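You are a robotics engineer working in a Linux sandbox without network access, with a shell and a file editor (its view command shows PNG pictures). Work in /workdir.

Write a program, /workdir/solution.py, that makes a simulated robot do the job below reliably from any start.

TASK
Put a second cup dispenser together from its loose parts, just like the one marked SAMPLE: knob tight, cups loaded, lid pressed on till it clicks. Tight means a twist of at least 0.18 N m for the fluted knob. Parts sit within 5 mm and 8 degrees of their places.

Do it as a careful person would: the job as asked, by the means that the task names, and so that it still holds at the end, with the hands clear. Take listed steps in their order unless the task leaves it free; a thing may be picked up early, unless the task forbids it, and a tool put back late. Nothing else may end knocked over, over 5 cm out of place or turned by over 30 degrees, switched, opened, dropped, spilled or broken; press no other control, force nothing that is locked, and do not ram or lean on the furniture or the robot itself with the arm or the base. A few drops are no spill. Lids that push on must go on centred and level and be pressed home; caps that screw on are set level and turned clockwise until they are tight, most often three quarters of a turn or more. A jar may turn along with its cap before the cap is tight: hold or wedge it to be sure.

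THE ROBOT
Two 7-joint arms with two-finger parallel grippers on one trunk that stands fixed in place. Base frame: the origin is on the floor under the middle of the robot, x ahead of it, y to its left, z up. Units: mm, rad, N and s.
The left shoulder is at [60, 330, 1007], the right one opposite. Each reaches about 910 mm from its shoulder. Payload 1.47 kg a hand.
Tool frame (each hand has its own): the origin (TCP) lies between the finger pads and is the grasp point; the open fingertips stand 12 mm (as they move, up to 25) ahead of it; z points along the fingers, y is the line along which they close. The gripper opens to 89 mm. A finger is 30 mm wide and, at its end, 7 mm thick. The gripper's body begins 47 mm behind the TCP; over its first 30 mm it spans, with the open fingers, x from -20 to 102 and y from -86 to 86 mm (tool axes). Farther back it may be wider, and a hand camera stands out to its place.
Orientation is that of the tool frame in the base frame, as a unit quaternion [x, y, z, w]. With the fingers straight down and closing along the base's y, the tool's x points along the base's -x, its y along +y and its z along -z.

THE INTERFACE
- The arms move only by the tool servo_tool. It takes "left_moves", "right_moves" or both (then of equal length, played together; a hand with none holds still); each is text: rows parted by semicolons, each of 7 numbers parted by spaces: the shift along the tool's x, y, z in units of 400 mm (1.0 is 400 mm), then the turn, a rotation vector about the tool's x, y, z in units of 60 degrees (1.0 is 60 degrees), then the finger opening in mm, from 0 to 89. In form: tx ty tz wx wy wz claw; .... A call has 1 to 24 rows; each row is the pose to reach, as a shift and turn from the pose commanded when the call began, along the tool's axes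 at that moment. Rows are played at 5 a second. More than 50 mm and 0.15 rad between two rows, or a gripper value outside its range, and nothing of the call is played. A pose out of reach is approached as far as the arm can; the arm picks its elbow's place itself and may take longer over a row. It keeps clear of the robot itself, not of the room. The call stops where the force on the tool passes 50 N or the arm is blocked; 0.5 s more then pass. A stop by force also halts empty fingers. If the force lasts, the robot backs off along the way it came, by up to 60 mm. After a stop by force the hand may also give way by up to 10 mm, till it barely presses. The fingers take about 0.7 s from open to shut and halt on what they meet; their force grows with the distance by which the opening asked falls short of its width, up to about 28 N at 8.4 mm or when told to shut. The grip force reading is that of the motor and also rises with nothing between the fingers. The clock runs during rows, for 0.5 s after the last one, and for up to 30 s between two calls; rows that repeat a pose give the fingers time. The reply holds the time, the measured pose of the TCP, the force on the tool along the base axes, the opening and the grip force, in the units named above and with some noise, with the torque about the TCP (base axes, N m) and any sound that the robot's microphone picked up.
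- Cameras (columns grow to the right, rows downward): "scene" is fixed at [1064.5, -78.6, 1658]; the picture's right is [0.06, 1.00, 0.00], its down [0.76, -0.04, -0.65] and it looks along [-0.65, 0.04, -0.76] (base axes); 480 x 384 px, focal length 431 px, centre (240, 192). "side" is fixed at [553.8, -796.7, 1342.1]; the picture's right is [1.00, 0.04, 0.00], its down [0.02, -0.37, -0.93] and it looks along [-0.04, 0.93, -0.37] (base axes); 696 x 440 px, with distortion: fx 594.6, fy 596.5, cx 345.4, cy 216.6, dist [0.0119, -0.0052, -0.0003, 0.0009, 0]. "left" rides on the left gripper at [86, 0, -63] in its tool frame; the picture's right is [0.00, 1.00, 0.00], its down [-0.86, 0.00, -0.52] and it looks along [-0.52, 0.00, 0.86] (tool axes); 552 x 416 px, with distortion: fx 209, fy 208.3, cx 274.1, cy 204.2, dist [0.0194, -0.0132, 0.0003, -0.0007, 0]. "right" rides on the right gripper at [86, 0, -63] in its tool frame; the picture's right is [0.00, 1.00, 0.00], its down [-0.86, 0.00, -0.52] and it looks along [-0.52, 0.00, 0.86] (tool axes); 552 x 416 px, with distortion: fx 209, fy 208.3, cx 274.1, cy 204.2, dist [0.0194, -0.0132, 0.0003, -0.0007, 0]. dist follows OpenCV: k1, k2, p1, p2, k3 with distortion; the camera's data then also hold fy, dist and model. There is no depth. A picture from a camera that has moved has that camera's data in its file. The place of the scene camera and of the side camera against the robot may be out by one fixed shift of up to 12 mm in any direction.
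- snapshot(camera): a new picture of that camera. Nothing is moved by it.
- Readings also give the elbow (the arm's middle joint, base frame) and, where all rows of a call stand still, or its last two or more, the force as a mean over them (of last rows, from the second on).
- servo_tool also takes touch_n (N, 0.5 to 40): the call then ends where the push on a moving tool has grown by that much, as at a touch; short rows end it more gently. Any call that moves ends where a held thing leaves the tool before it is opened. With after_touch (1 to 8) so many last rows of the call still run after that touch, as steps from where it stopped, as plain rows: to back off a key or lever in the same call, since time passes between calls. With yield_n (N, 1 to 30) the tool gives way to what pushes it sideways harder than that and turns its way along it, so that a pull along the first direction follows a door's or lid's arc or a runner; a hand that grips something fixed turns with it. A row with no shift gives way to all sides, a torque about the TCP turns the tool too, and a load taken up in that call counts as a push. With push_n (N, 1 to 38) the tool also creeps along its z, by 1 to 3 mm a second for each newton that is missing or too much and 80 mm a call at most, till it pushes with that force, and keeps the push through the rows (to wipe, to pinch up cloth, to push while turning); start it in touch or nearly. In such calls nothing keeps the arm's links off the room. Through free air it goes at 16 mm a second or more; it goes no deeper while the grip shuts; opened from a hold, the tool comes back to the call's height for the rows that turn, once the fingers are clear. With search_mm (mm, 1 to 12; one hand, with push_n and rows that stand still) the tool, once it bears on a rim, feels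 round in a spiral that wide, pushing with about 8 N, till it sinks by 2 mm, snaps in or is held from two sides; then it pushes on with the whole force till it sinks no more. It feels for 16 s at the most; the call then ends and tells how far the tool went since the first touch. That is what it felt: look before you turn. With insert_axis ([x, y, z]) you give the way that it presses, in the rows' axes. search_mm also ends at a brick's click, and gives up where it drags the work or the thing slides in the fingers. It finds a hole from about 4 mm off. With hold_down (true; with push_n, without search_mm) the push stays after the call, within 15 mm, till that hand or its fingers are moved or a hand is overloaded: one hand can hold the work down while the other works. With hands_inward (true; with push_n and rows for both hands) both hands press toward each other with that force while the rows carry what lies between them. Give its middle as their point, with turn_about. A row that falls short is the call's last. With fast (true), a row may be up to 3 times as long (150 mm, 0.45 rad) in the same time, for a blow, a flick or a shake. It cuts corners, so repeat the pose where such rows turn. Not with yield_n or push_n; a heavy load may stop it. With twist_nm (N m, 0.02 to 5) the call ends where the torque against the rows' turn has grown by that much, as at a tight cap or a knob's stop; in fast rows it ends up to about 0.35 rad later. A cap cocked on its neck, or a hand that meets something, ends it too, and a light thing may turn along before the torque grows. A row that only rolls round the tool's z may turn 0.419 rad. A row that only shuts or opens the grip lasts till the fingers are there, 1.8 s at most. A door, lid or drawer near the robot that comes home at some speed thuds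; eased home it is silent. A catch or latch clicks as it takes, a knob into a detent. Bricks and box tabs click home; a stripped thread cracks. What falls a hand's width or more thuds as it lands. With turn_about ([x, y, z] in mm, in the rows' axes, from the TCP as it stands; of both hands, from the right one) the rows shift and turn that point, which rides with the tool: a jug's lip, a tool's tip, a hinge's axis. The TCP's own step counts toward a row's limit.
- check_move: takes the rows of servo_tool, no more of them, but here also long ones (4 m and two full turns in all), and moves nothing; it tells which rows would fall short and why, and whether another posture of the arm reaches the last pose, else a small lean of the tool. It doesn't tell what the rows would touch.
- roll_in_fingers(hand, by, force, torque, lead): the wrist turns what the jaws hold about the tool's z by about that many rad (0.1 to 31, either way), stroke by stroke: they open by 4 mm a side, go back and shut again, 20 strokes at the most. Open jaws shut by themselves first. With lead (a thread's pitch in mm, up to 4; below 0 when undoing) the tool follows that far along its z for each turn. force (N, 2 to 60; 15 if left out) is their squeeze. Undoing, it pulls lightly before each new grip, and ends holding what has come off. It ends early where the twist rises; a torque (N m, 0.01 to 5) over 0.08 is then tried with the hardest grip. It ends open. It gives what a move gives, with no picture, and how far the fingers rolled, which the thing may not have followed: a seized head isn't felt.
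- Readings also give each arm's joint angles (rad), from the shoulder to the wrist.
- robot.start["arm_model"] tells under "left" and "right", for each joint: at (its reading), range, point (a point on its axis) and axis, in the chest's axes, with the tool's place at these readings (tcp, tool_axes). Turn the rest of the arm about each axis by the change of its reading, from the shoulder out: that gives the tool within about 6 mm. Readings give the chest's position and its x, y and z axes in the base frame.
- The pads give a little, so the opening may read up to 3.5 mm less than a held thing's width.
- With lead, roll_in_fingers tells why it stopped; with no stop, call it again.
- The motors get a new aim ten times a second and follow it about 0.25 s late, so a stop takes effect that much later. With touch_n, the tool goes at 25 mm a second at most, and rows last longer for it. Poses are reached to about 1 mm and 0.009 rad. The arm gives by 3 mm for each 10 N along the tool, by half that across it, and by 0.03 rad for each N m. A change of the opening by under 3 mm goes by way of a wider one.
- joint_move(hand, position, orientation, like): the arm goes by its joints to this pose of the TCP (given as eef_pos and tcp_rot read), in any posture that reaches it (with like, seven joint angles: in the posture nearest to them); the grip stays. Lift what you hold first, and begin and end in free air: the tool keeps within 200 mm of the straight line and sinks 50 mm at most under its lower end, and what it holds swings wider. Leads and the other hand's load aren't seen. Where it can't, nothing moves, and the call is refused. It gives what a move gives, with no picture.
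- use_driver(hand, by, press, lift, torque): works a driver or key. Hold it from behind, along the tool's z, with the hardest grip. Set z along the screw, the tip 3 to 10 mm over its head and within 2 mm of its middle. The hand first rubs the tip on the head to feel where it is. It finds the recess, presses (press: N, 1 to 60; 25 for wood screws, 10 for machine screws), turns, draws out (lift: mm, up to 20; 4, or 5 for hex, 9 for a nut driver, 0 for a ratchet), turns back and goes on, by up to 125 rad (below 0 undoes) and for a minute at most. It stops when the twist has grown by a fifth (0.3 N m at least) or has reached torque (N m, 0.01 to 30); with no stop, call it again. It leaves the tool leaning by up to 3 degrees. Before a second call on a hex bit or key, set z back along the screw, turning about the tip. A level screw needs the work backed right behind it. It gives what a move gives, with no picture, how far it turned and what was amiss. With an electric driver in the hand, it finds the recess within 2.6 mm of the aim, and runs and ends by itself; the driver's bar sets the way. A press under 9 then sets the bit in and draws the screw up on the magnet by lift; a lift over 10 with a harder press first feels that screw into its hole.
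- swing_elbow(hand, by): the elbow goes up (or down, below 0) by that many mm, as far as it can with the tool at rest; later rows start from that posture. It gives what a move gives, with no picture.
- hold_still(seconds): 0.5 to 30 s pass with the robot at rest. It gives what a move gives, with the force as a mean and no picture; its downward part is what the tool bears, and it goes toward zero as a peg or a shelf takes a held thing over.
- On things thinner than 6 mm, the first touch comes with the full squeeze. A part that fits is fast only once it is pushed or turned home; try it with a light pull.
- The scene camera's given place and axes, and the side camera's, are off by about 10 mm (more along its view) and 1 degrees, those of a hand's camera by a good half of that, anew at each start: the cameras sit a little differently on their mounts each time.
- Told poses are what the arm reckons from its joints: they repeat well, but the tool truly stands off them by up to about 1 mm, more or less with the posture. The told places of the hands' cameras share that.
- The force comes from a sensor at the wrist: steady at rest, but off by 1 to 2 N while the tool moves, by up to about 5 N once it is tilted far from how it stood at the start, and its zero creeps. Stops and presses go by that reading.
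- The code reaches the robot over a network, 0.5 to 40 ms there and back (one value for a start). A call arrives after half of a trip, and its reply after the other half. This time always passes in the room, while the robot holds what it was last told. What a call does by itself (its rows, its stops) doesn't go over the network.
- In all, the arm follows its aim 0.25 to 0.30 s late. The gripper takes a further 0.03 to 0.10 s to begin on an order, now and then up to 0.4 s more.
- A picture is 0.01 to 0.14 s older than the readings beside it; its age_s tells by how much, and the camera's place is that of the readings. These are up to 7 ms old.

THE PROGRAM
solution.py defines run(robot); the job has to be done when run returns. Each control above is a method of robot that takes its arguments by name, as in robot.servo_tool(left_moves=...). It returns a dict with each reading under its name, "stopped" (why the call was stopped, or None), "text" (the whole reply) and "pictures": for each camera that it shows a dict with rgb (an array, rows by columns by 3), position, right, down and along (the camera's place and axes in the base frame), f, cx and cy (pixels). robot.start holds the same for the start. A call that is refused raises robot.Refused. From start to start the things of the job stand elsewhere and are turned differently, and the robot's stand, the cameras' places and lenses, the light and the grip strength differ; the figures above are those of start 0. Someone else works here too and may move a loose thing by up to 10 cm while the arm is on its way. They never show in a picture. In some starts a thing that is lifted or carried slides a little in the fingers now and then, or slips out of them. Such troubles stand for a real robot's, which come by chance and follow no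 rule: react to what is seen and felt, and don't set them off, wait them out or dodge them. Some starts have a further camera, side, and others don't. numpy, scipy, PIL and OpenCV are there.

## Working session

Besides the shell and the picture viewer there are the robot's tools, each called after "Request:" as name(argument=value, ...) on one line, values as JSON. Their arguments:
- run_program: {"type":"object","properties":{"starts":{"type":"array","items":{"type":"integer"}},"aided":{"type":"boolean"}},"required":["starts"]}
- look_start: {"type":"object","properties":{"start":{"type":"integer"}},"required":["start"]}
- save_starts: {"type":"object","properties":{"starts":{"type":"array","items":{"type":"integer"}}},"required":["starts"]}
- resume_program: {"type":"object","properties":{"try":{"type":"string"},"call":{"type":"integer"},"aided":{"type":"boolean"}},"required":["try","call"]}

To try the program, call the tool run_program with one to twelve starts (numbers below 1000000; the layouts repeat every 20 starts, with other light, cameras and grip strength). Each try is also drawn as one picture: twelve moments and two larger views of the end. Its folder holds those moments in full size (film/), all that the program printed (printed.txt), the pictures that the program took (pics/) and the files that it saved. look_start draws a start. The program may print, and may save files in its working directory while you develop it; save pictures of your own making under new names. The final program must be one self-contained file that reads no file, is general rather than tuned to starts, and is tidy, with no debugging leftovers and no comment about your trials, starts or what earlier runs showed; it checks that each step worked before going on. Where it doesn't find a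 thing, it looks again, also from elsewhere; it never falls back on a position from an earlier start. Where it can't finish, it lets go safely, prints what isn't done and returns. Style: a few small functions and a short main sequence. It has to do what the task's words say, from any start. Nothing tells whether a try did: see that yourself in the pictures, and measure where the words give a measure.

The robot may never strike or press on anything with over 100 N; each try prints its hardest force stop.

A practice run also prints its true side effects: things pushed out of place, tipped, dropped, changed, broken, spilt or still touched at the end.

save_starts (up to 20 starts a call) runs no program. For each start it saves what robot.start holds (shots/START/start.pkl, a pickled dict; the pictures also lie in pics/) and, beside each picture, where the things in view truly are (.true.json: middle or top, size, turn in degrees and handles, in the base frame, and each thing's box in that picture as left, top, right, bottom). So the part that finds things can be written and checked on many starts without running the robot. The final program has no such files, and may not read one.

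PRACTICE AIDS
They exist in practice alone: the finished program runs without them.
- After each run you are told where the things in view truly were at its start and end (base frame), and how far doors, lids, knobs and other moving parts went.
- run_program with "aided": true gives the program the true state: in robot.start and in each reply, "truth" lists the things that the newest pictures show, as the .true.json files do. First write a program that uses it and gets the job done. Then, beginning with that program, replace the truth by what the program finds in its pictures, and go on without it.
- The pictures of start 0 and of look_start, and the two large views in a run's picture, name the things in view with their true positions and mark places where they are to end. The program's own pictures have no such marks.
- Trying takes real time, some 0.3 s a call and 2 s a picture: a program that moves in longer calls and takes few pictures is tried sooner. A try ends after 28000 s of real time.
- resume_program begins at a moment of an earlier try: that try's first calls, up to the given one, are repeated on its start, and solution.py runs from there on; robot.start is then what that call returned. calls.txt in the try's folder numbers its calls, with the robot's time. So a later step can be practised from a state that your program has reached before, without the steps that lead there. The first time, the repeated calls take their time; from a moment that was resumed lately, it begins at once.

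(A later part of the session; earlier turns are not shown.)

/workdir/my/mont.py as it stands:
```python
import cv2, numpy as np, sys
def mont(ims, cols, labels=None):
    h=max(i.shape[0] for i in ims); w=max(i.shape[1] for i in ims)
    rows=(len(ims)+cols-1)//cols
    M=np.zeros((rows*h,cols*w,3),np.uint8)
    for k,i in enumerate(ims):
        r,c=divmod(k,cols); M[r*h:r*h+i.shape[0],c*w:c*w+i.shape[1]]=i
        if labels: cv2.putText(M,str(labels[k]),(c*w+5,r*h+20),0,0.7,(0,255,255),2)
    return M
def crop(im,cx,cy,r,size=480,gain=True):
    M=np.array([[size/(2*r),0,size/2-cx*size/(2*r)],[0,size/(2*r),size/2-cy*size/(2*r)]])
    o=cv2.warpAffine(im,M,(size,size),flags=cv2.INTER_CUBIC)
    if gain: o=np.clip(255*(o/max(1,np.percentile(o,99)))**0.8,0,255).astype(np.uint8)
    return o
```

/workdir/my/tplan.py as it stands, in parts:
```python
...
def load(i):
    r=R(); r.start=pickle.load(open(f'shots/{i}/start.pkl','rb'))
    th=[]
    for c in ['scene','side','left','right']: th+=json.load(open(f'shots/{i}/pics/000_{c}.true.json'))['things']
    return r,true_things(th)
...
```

Request:
run_program(starts=[30,31,32,33,34,35,36,37,38,39], aided=true)

```text
start 30: the program ran to its end; ended at 14 s after 8 calls; force stops 0; side effects: none; picture: runs/011_start30/film.png
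truly, at the start (base frame, mm): dispenser base middle [502.0, -7.0, 930.0], turned -45.0 degrees; drip dish middle [327.0, 22.0, 909.0], turned 102.0 degrees; square column middle [642.0, -41.0, 981.0], turned -37.0 degrees; ring bracket middle [552.0, -184.0, 912.0], turned -34.0 degrees; collar middle [415.0, 70.0, 917.0], turned -32.0 degrees; clear tube middle [679.0, 38.0, 937.0], turned -93.0 degrees; cup stack middle [400.0, -119.0, 968.0], turned -88.0 degrees; fluted knob middle [345.0, 140.0, 908.0], turned 53.0 degrees; dispenser lid middle [587.0, 85.0, 915.0], turned -45.0 degrees; sample cup dispenser middle [502.0, 197.0, 1031.0], turned 10.0 degrees; coin print paper cup middle [726.0, 277.0, 931.0], turned -82.0 degrees
truly, at the end (base frame, mm): dispenser base middle [502.0, -7.0, 930.0], turned -45.0 degrees; drip dish middle [327.0, 22.0, 909.0], turned 102.0 degrees; square column middle [642.0, -41.0, 981.0], turned -37.0 degrees; ring bracket middle [552.0, -184.0, 912.0], turned -34.0 degrees; collar middle [415.0, 70.0, 917.0], turned -32.0 degrees; clear tube middle [679.0, 38.0, 937.0], turned -93.0 degrees; cup stack middle [400.0, -119.0, 968.0], turned -88.0 degrees; fluted knob middle [345.0, 140.0, 908.0], turned 53.0 degrees; dispenser lid middle [587.0, 85.0, 915.0], turned -45.0 degrees; sample cup dispenser middle [502.0, 197.0, 1031.0], turned 10.0 degrees; gift bag cord middle [644.0, 485.0, 1276.0]; flat gift bag middle [649.0, 490.0, 1108.0], turned -45.0 degrees; coin print paper cup middle [726.0, 277.0, 931.0], turned -82.0 degrees

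start 31: the program ran to its end; ended at 13 s after 8 calls; force stops 0; side effects: none; picture: runs/011_start31/film.png
truly, at the start (base frame, mm): dispenser base middle [438.0, -38.0, 930.0], turned 3.0 degrees; drip dish middle [411.0, 137.0, 909.0], turned 89.0 degrees; square column middle [445.0, -155.0, 981.0], turned -122.0 degrees; ring bracket middle [453.0, -286.0, 912.0], turned 115.0 degrees; collar middle [501.0, 131.0, 917.0], turned -95.0 degrees; clear tube middle [570.0, -174.0, 937.0], turned -4.0 degrees; cup stack middle [651.0, -180.0, 968.0], turned -156.0 degrees; fluted knob middle [400.0, 69.0, 908.0], turned -85.0 degrees; dispenser lid middle [575.0, -63.0, 915.0], turned -70.0 degrees; sample cup dispenser middle [644.0, 84.0, 1031.0], turned -35.0 degrees; scanner power key middle [635.0, -280.0, 924.0], slid to -0.0 (shut 0.0, open 2.0); scan key middle [667.0, -280.0, 924.0], slid to -0.0 (shut 0.0, open 2.0); pocket scanner middle [666.0, -280.0, 912.0], turned -90.0 degrees
truly, at the end (base frame, mm): dispenser base middle [438.0, -38.0, 930.0], turned 3.0 degrees; drip dish middle [411.0, 137.0, 909.0], turned 89.0 degrees; square column middle [445.0, -155.0, 981.0], turned -122.0 degrees; ring bracket middle [453.0, -286.0, 912.0], turned 115.0 degrees; collar middle [501.0, 131.0, 917.0], turned -95.0 degrees; clear tube middle [570.0, -174.0, 937.0], turned -4.0 degrees; cup stack middle [651.0, -180.0, 968.0], turned -156.0 degrees; fluted knob middle [400.0, 69.0, 908.0], turned -85.0 degrees; dispenser lid middle [575.0, -63.0, 915.0], turned -70.0 degrees; sample cup dispenser middle [644.0, 84.0, 1031.0], turned -35.0 degrees; scanner power key middle [635.0, -280.0, 924.0], slid to -0.0 (shut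 0.0, open 2.0); scan key middle [667.0, -280.0, 924.0], slid to -0.0 (shut 0.0, open 2.0); pocket scanner middle [666.0, -280.0, 912.0], turned -90.0 degrees
truly, parts that move: scanner power key slides from 0 (shut) to 2 (open) mm: -0 at the start, -0 to -0 on the way, -0 at the end; scan key slides from 0 (shut) to 2 (open) mm: -0 at the start, -0 to -0 on the way, -0 at the end

start 32: the program ran to its end; ended at 13 s after 8 calls; force stops 0; side effects: none; picture: runs/011_start32/film.png
truly, at the start (base frame, mm): dispenser base middle [521.0, 5.0, 930.0], turned -42.0 degrees; drip dish middle [343.0, 86.0, 909.0], turned 75.0 degrees; square column middle [538.0, -116.0, 981.0], turned -31.0 degrees; ring bracket middle [719.0, -177.0, 912.0], turned 163.0 degrees; collar middle [432.0, 128.0, 917.0], turned -49.0 degrees; clear tube middle [728.0, 82.0, 937.0], turned 136.0 degrees; cup stack middle [676.0, -25.0, 968.0], turned -4.0 degrees; fluted knob middle [582.0, -88.0, 908.0], turned -179.0 degrees; dispenser lid middle [651.0, 124.0, 915.0], turned 147.0 degrees; sample cup dispenser middle [538.0, 232.0, 1031.0], turned 10.0 degrees
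truly, at the end (base frame, mm): dispenser base middle [521.0, 5.0, 930.0], turned -42.0 degrees; drip dish middle [343.0, 86.0, 909.0], turned 75.0 degrees; square column middle [538.0, -116.0, 981.0], turned -31.0 degrees; ring bracket middle [719.0, -177.0, 912.0], turned 163.0 degrees; collar middle [432.0, 128.0, 917.0], turned -49.0 degrees; clear tube middle [728.0, 82.0, 937.0], turned 136.0 degrees; cup stack middle [676.0, -25.0, 968.0], turned -4.0 degrees; fluted knob middle [582.0, -88.0, 908.0], turned -179.0 degrees; dispenser lid middle [651.0, 124.0, 915.0], turned 147.0 degrees; sample cup dispenser middle [538.0, 232.0, 1031.0], turned 10.0 degrees; gift bag cord middle [679.0, 521.0, 1276.0]

start 33: the program ran to its end; ended at 13 s after 8 calls; force stops 0; side effects: none; picture: runs/011_start33/film.png
truly, at the start (base frame, mm): dispenser base middle [501.0, -83.0, 930.0], turned -139.0 degrees; drip dish middle [313.0, 43.0, 909.0], turned -61.0 degrees; square column middle [602.0, -144.0, 981.0], turned -56.0 degrees; ring bracket middle [640.0, -245.0, 912.0], turned 58.0 degrees; collar middle [401.0, 82.0, 917.0], turned -55.0 degrees; clear tube middle [700.0, -25.0, 937.0], turned 109.0 degrees; cup stack middle [720.0, -183.0, 968.0], turned 77.0 degrees; fluted knob middle [616.0, 3.0, 908.0], turned 160.0 degrees; dispenser lid middle [664.0, 80.0, 915.0], turned -114.0 degrees; sample cup dispenser middle [538.0, 162.0, 1031.0], turned 10.0 degrees; flat gift bag middle [684.0, 455.0, 1108.0], turned -45.0 degrees
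truly, at the end (base frame, mm): dispenser base middle [501.0, -83.0, 930.0], turned -139.0 degrees; drip dish middle [313.0, 43.0, 909.0], turned -61.0 degrees; square column middle [602.0, -144.0, 981.0], turned -56.0 degrees; ring bracket middle [640.0, -245.0, 912.0], turned 58.0 degrees; collar middle [401.0, 82.0, 917.0], turned -55.0 degrees; clear tube middle [700.0, -25.0, 937.0], turned 109.0 degrees; cup stack middle [720.0, -183.0, 968.0], turned 77.0 degrees; fluted knob middle [616.0, 3.0, 908.0], turned 160.0 degrees; dispenser lid middle [664.0, 80.0, 915.0], turned -114.0 degrees; sample cup dispenser middle [538.0, 162.0, 1031.0], turned 10.0 degrees; flat gift bag middle [684.0, 455.0, 1108.0], turned -45.0 degrees

start 34: the program ran to its end; ended at 14 s after 8 calls; force stops 0; side effects: none; picture: runs/011_start34/film.png
truly, at the start (base frame, mm): dispenser base middle [400.0, 40.0, 930.0], turned -90.0 degrees; drip dish middle [304.0, 204.0, 909.0], turned -63.0 degrees; square column middle [453.0, -87.0, 981.0], turned -109.0 degrees; ring bracket middle [314.0, -139.0, 912.0], turned 170.0 degrees; collar middle [404.0, 152.0, 917.0], turned -81.0 degrees; clear tube middle [430.0, -215.0, 937.0], turned 64.0 degrees; cup stack middle [528.0, -106.0, 968.0], turned 64.0 degrees; fluted knob middle [274.0, 89.0, 908.0], turned 44.0 degrees; dispenser lid middle [572.0, 23.0, 915.0], turned -107.0 degrees; sample cup dispenser middle [544.0, 184.0, 1031.0], turned -35.0 degrees; scanner power key middle [535.0, -180.0, 924.0], slid to -0.0 (shut 0.0, open 2.0); scan key middle [567.0, -180.0, 924.0], slid to -0.0 (shut 0.0, open 2.0); pocket scanner middle [566.0, -180.0, 912.0], turned -90.0 degrees; orange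 print paper cup middle [734.0, -181.0, 931.0], turned -160.0 degrees
truly, at the end (base frame, mm): dispenser base middle [400.0, 40.0, 930.0], turned -90.0 degrees; drip dish middle [304.0, 204.0, 909.0], turned -63.0 degrees; square column middle [453.0, -87.0, 981.0], turned -109.0 degrees; ring bracket middle [314.0, -139.0, 912.0], turned 170.0 degrees; collar middle [404.0, 152.0, 917.0], turned -81.0 degrees; clear tube middle [430.0, -215.0, 937.0], turned 64.0 degrees; cup stack middle [528.0, -106.0, 968.0], turned 64.0 degrees; fluted knob middle [274.0, 89.0, 908.0], turned 44.0 degrees; dispenser lid middle [572.0, 23.0, 915.0], turned -107.0 degrees; sample cup dispenser middle [544.0, 184.0, 1031.0], turned -35.0 degrees; scanner power key middle [535.0, -180.0, 924.0], slid to -0.0 (shut 0.0, open 2.0); scan key middle [567.0, -180.0, 924.0], slid to -0.0 (shut 0.0, open 2.0); pocket scanner middle [566.0, -180.0, 912.0], turned -90.0 degrees; gift bag cord middle [849.0, 287.0, 1276.0]; orange print paper cup middle [734.0, -181.0, 931.0], turned -160.0 degrees; coin print paper cup middle [737.0, -98.0, 939.0], turned -15.0 degrees
truly, parts that move: scanner power key slides from 0 (shut) to 2 (open) mm: -0 at the start, -0 to -0 on the way, -0 at the end; scan key slides from 0 (shut) to 2 (open) mm: -0 at the start, -0 to -0 on the way, -0 at the end

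start 35: the program ran to its end; ended at 13 s after 8 calls; force stops 0; side effects: none; picture: runs/011_start35/film.png
truly, at the start (base frame, mm): dispenser base middle [550.0, -10.0, 930.0], turned -90.0 degrees; drip dish middle [454.0, 197.0, 909.0], turned 115.0 degrees; square column middle [527.0, -105.0, 981.0], turned -92.0 degrees; ring bracket middle [523.0, -224.0, 912.0], turned 20.0 degrees; collar middle [546.0, 111.0, 917.0], turned -99.0 degrees; clear tube middle [636.0, -134.0, 937.0], turned -133.0 degrees; cup stack middle [418.0, -106.0, 968.0], turned 65.0 degrees; fluted knob middle [439.0, 73.0, 908.0], turned 68.0 degrees; dispenser lid middle [742.0, -107.0, 915.0], turned -140.0 degrees; sample cup dispenser middle [694.0, 134.0, 1031.0], turned -35.0 degrees; scanner power key middle [685.0, -230.0, 924.0], slid to -0.0 (shut 0.0, open 2.0); scan key middle [717.0, -230.0, 924.0], slid to -0.0 (shut 0.0, open 2.0)
truly, at the end (base frame, mm): dispenser base middle [550.0, -10.0, 930.0], turned -90.0 degrees; drip dish middle [454.0, 197.0, 909.0], turned 115.0 degrees; square column middle [527.0, -105.0, 981.0], turned -92.0 degrees; ring bracket middle [523.0, -224.0, 912.0], turned 20.0 degrees; collar middle [546.0, 111.0, 917.0], turned -99.0 degrees; clear tube middle [636.0, -134.0, 937.0], turned -133.0 degrees; cup stack middle [418.0, -106.0, 968.0], turned 65.0 degrees; fluted knob middle [439.0, 73.0, 908.0], turned 68.0 degrees; dispenser lid middle [742.0, -107.0, 915.0], turned -140.0 degrees; sample cup dispenser middle [694.0, 134.0, 1031.0], turned -35.0 degrees; scanner power key middle [685.0, -230.0, 924.0], slid to -0.0 (shut 0.0, open 2.0); scan key middle [717.0, -230.0, 924.0], slid to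 -0.0 (shut 0.0, open 2.0); pocket scanner middle [716.0, -230.0, 912.0], turned -90.0 degrees
truly, parts that move: scanner power key slides from 0 (shut) to 2 (open) mm: -0 at the start, -0 to -0 on the way, -0 at the end; scan key slides from 0 (shut) to 2 (open) mm: -0 at the start, -0 to -0 on the way, -0 at the end

start 36: the program ran to its end; ended at 13 s after 8 calls; force stops 0; side effects: none; picture: runs/011_start36/film.png
truly, at the start (base frame, mm): dispenser base middle [447.0, 0.0, 930.0], turned -138.0 degrees; drip dish middle [372.0, 167.0, 909.0], turned 140.0 degrees; square column middle [595.0, 6.0, 981.0], turned -62.0 degrees; ring bracket middle [642.0, -109.0, 912.0], turned -127.0 degrees; collar middle [620.0, 142.0, 917.0], turned 43.0 degrees; clear tube middle [557.0, 78.0, 937.0], turned -53.0 degrees; cup stack middle [663.0, 41.0, 968.0], turned -70.0 degrees; fluted knob middle [339.0, 238.0, 908.0], turned 88.0 degrees; dispenser lid middle [285.0, 110.0, 915.0], turned -79.0 degrees; sample cup dispenser middle [502.0, 268.0, 1031.0], turned 10.0 degrees
truly, at the end (base frame, mm): dispenser base middle [447.0, 0.0, 930.0], turned -138.0 degrees; drip dish middle [372.0, 167.0, 909.0], turned 140.0 degrees; square column middle [595.0, 6.0, 981.0], turned -62.0 degrees; ring bracket middle [642.0, -109.0, 912.0], turned -127.0 degrees; collar middle [620.0, 142.0, 917.0], turned 43.0 degrees; clear tube middle [557.0, 78.0, 937.0], turned -53.0 degrees; cup stack middle [663.0, 41.0, 968.0], turned -70.0 degrees; fluted knob middle [339.0, 238.0, 908.0], turned 88.0 degrees; dispenser lid middle [285.0, 110.0, 915.0], turned -79.0 degrees; sample cup dispenser middle [502.0, 268.0, 1031.0], turned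 10.0 degrees

start 37: the program ran to its end; ended at 14 s after 8 calls; force stops 0; side effects: none; picture: runs/011_start37/film.png
truly, at the start (base frame, mm): dispenser base middle [540.0, -55.0, 930.0], turned -46.0 degrees; drip dish middle [362.0, 9.0, 909.0], turned -63.0 degrees; square column middle [446.0, -107.0, 981.0], turned -63.0 degrees; ring bracket middle [708.0, -265.0, 912.0], turned -166.0 degrees; collar middle [434.0, 72.0, 917.0], turned -44.0 degrees; clear tube middle [745.0, -10.0, 937.0], turned 43.0 degrees; cup stack middle [670.0, -87.0, 968.0], turned -15.0 degrees; fluted knob middle [622.0, -189.0, 908.0], turned 83.0 degrees; dispenser lid middle [680.0, 58.0, 915.0], turned 67.0 degrees; sample cup dispenser middle [538.0, 162.0, 1031.0], turned 10.0 degrees; gift bag cord middle [679.0, 450.0, 1276.0]
truly, at the end (base frame, mm): dispenser base middle [540.0, -55.0, 930.0], turned -46.0 degrees; drip dish middle [362.0, 9.0, 909.0], turned -63.0 degrees; square column middle [446.0, -107.0, 981.0], turned -63.0 degrees; ring bracket middle [708.0, -265.0, 912.0], turned -166.0 degrees; collar middle [434.0, 72.0, 917.0], turned -44.0 degrees; clear tube middle [745.0, -10.0, 937.0], turned 43.0 degrees; cup stack middle [670.0, -87.0, 968.0], turned -15.0 degrees; fluted knob middle [622.0, -189.0, 908.0], turned 83.0 degrees; dispenser lid middle [680.0, 58.0, 915.0], turned 67.0 degrees; sample cup dispenser middle [538.0, 162.0, 1031.0], turned 10.0 degrees; gift bag cord middle [679.0, 450.0, 1276.0]; flat gift bag middle [684.0, 455.0, 1108.0], turned -45.0 degrees

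start 38: the program ran to its end; ended at 13 s after 8 calls; force stops 0; side effects: none; picture: runs/011_start38/film.png
truly, at the start (base frame, mm): dispenser base middle [550.0, -10.0, 930.0], turned -90.0 degrees; drip dish middle [423.0, -7.0, 909.0], turned 11.0 degrees; square column middle [563.0, -118.0, 981.0], turned -124.0 degrees; ring bracket middle [516.0, -263.0, 912.0], turned 70.0 degrees; collar middle [522.0, 125.0, 917.0], turned 2.0 degrees; clear tube middle [732.0, -119.0, 937.0], turned -78.0 degrees; cup stack middle [646.0, -140.0, 968.0], turned -111.0 degrees; fluted knob middle [498.0, 197.0, 908.0], turned 76.0 degrees; dispenser lid middle [704.0, -23.0, 915.0], turned -80.0 degrees; sample cup dispenser middle [694.0, 134.0, 1031.0], turned -35.0 degrees
truly, at the end (base frame, mm): dispenser base middle [550.0, -10.0, 930.0], turned -90.0 degrees; drip dish middle [423.0, -7.0, 909.0], turned 11.0 degrees; square column middle [563.0, -118.0, 981.0], turned -124.0 degrees; ring bracket middle [516.0, -263.0, 912.0], turned 70.0 degrees; collar middle [522.0, 125.0, 917.0], turned 2.0 degrees; clear tube middle [732.0, -119.0, 937.0], turned -78.0 degrees; cup stack middle [646.0, -140.0, 968.0], turned -111.0 degrees; fluted knob middle [498.0, 197.0, 908.0], turned 76.0 degrees; dispenser lid middle [704.0, -23.0, 915.0], turned -80.0 degrees; sample cup dispenser middle [694.0, 134.0, 1031.0], turned -35.0 degrees; scanner power key middle [685.0, -230.0, 924.0], slid to -0.0 (shut 0.0, open 2.0); scan key middle [717.0, -230.0, 924.0], slid to -0.0 (shut 0.0, open 2.0); pocket scanner middle [716.0, -230.0, 912.0], turned -90.0 degrees
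truly, parts that move: scanner power key slides from 0 (shut) to 2 (open) mm: -0 at the start, -0 to -0 on the way, -0 at the end; scan key slides from 0 (shut) to 2 (open) mm: -0 at the start, -0 to -0 on the way, -0 at the end

start 39: the program ran to its end; ended at 13 s after 8 calls; force stops 0; side effects: none; picture: runs/011_start39/film.png
truly, at the start (base frame, mm): dispenser base middle [545.0, -49.0, 930.0], turned -43.0 degrees; drip dish middle [433.0, -125.0, 909.0], turned 177.0 degrees; square column middle [549.0, -188.0, 981.0], turned -39.0 degrees; ring bracket middle [650.0, -248.0, 912.0], turned 116.0 degrees; collar middle [358.0, 3.0, 917.0], turned -66.0 degrees; clear tube middle [724.0, -2.0, 937.0], turned -168.0 degrees; cup stack middle [699.0, -124.0, 968.0], turned -147.0 degrees; fluted knob middle [426.0, 40.0, 908.0], turned 130.0 degrees; dispenser lid middle [644.0, 64.0, 915.0], turned -46.0 degrees; sample cup dispenser middle [538.0, 162.0, 1031.0], turned 10.0 degrees
truly, at the end (base frame, mm): dispenser base middle [545.0, -49.0, 930.0], turned -43.0 degrees; drip dish middle [433.0, -125.0, 909.0], turned 177.0 degrees; square column middle [549.0, -188.0, 981.0], turned -39.0 degrees; ring bracket middle [650.0, -248.0, 912.0], turned 116.0 degrees; collar middle [358.0, 3.0, 917.0], turned -66.0 degrees; clear tube middle [724.0, -2.0, 937.0], turned -168.0 degrees; cup stack middle [699.0, -124.0, 968.0], turned -147.0 degrees; fluted knob middle [426.0, 40.0, 908.0], turned 130.0 degrees; dispenser lid middle [644.0, 64.0, 915.0], turned -46.0 degrees; sample cup dispenser middle [538.0, 162.0, 1031.0], turned 10.0 degrees; gift bag cord middle [679.0, 450.0, 1276.0]; flat gift bag middle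 [684.0, 455.0, 1108.0], turned -45.0 degrees
```

```bash
cd /workdir; python3 -c "
import cv2,sys,pickle
sys.path.insert(0,'my')
from mont import *
L=pickle.load(open('runs/005_start14/log.pkl','rb'))+pickle.load(open('runs/006_start14/log.pkl','rb'))
print([(i,l['tag'],l['cam'][0],float(l['width'])) for i,l in enumerate(L)])
S=[l for l in L if 'above' in l['tag'] or l['tag'] in('knob hover','collar hover','lid hover')]
cv2.imwrite('my/a.png',mont([l['pic']['rgb'][:,:,::-1] for l in S],3,[l['tag'] for l in S]))
"
```

```text
[(0, 'dish hover', 'l', 82.0), (1, 'dish lifted', 'l', 58.8), (2, 'dish above', 'l', 58.8), (3, 'dish done', 'l', 72.0), (4, 'column hover', 'l', 46.0), (5, 'column lifted', 'l', 22.0), (6, 'column above', 'l', 22.0), (7, 'column done', 'l', 35.6), (8, 'bracket hover', 'l', 54.3), (9, 'bracket lifted', 'l', 30.4), (10, 'bracket above', 'l', 30.4), (11, 'bracket done', 'l', 43.9), (12, 'knob hover', 'r', 50.8), (13, 'knob lifted', 'r', 27.2), (14, 'knob above', 'r', 27.2), (15, 'knob done', 'r', 41.2), (16, 'collar hover', 'l', 88.8), (17, 'collar lifted', 'l', 66.8), (18, 'collar above', 'l', 66.8), (19, 'collar done', 'l', 81.2), (20, 'tube hover', 'r', 82.0), (21, 'tube lifted', 'r', 58.0), (22, 'tube above', 'r', 58.0), (23, 'tube done', 'r', 72.4), (24, 'cups hover', 'r', 74.0), (25, 'cups lifted', 'r', 49.1), (26, 'cups above', 'r', 49.1), (27, 'cups done', 'r', 63.6), (28, 'lid hover', 'r', 44.5), (29, 'lid lifted', 'r', 21.6), (30, 'lid above', 'r', 21.6), (31, 'lid done', 'r', 34.5), (32, 'collar hover', 'l', 88.8), (33, 'collar lifted', 'l', 66.8), (34, 'collar above', 'l', 66.8), (35, 'collar lifted', 'l', 67.2), (36, 'collar above', 'l', 67.2), (37, 'collar done', 'l', 81.2), (38, 'tube hover', 'r', 81.6), (39, 'tube lifted', 'r', 58.0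), (40, 'tube above', 'r', 58.0), (41, 'tube done', 'r', 72.4), (42, 'cups hover', 'r', 73.6), (43, 'cups lifted', 'r', 49.1), (44, 'cups above', 'r', 49.1), (45, 'cups done', 'r', 64.4), (46, 'lid hover', 'r', 45.2), (47, 'lid lifted', 'r', 21.6), (48, 'lid above', 'r', 21.6), (49, 'lid done', 'r', 35.2)]
```

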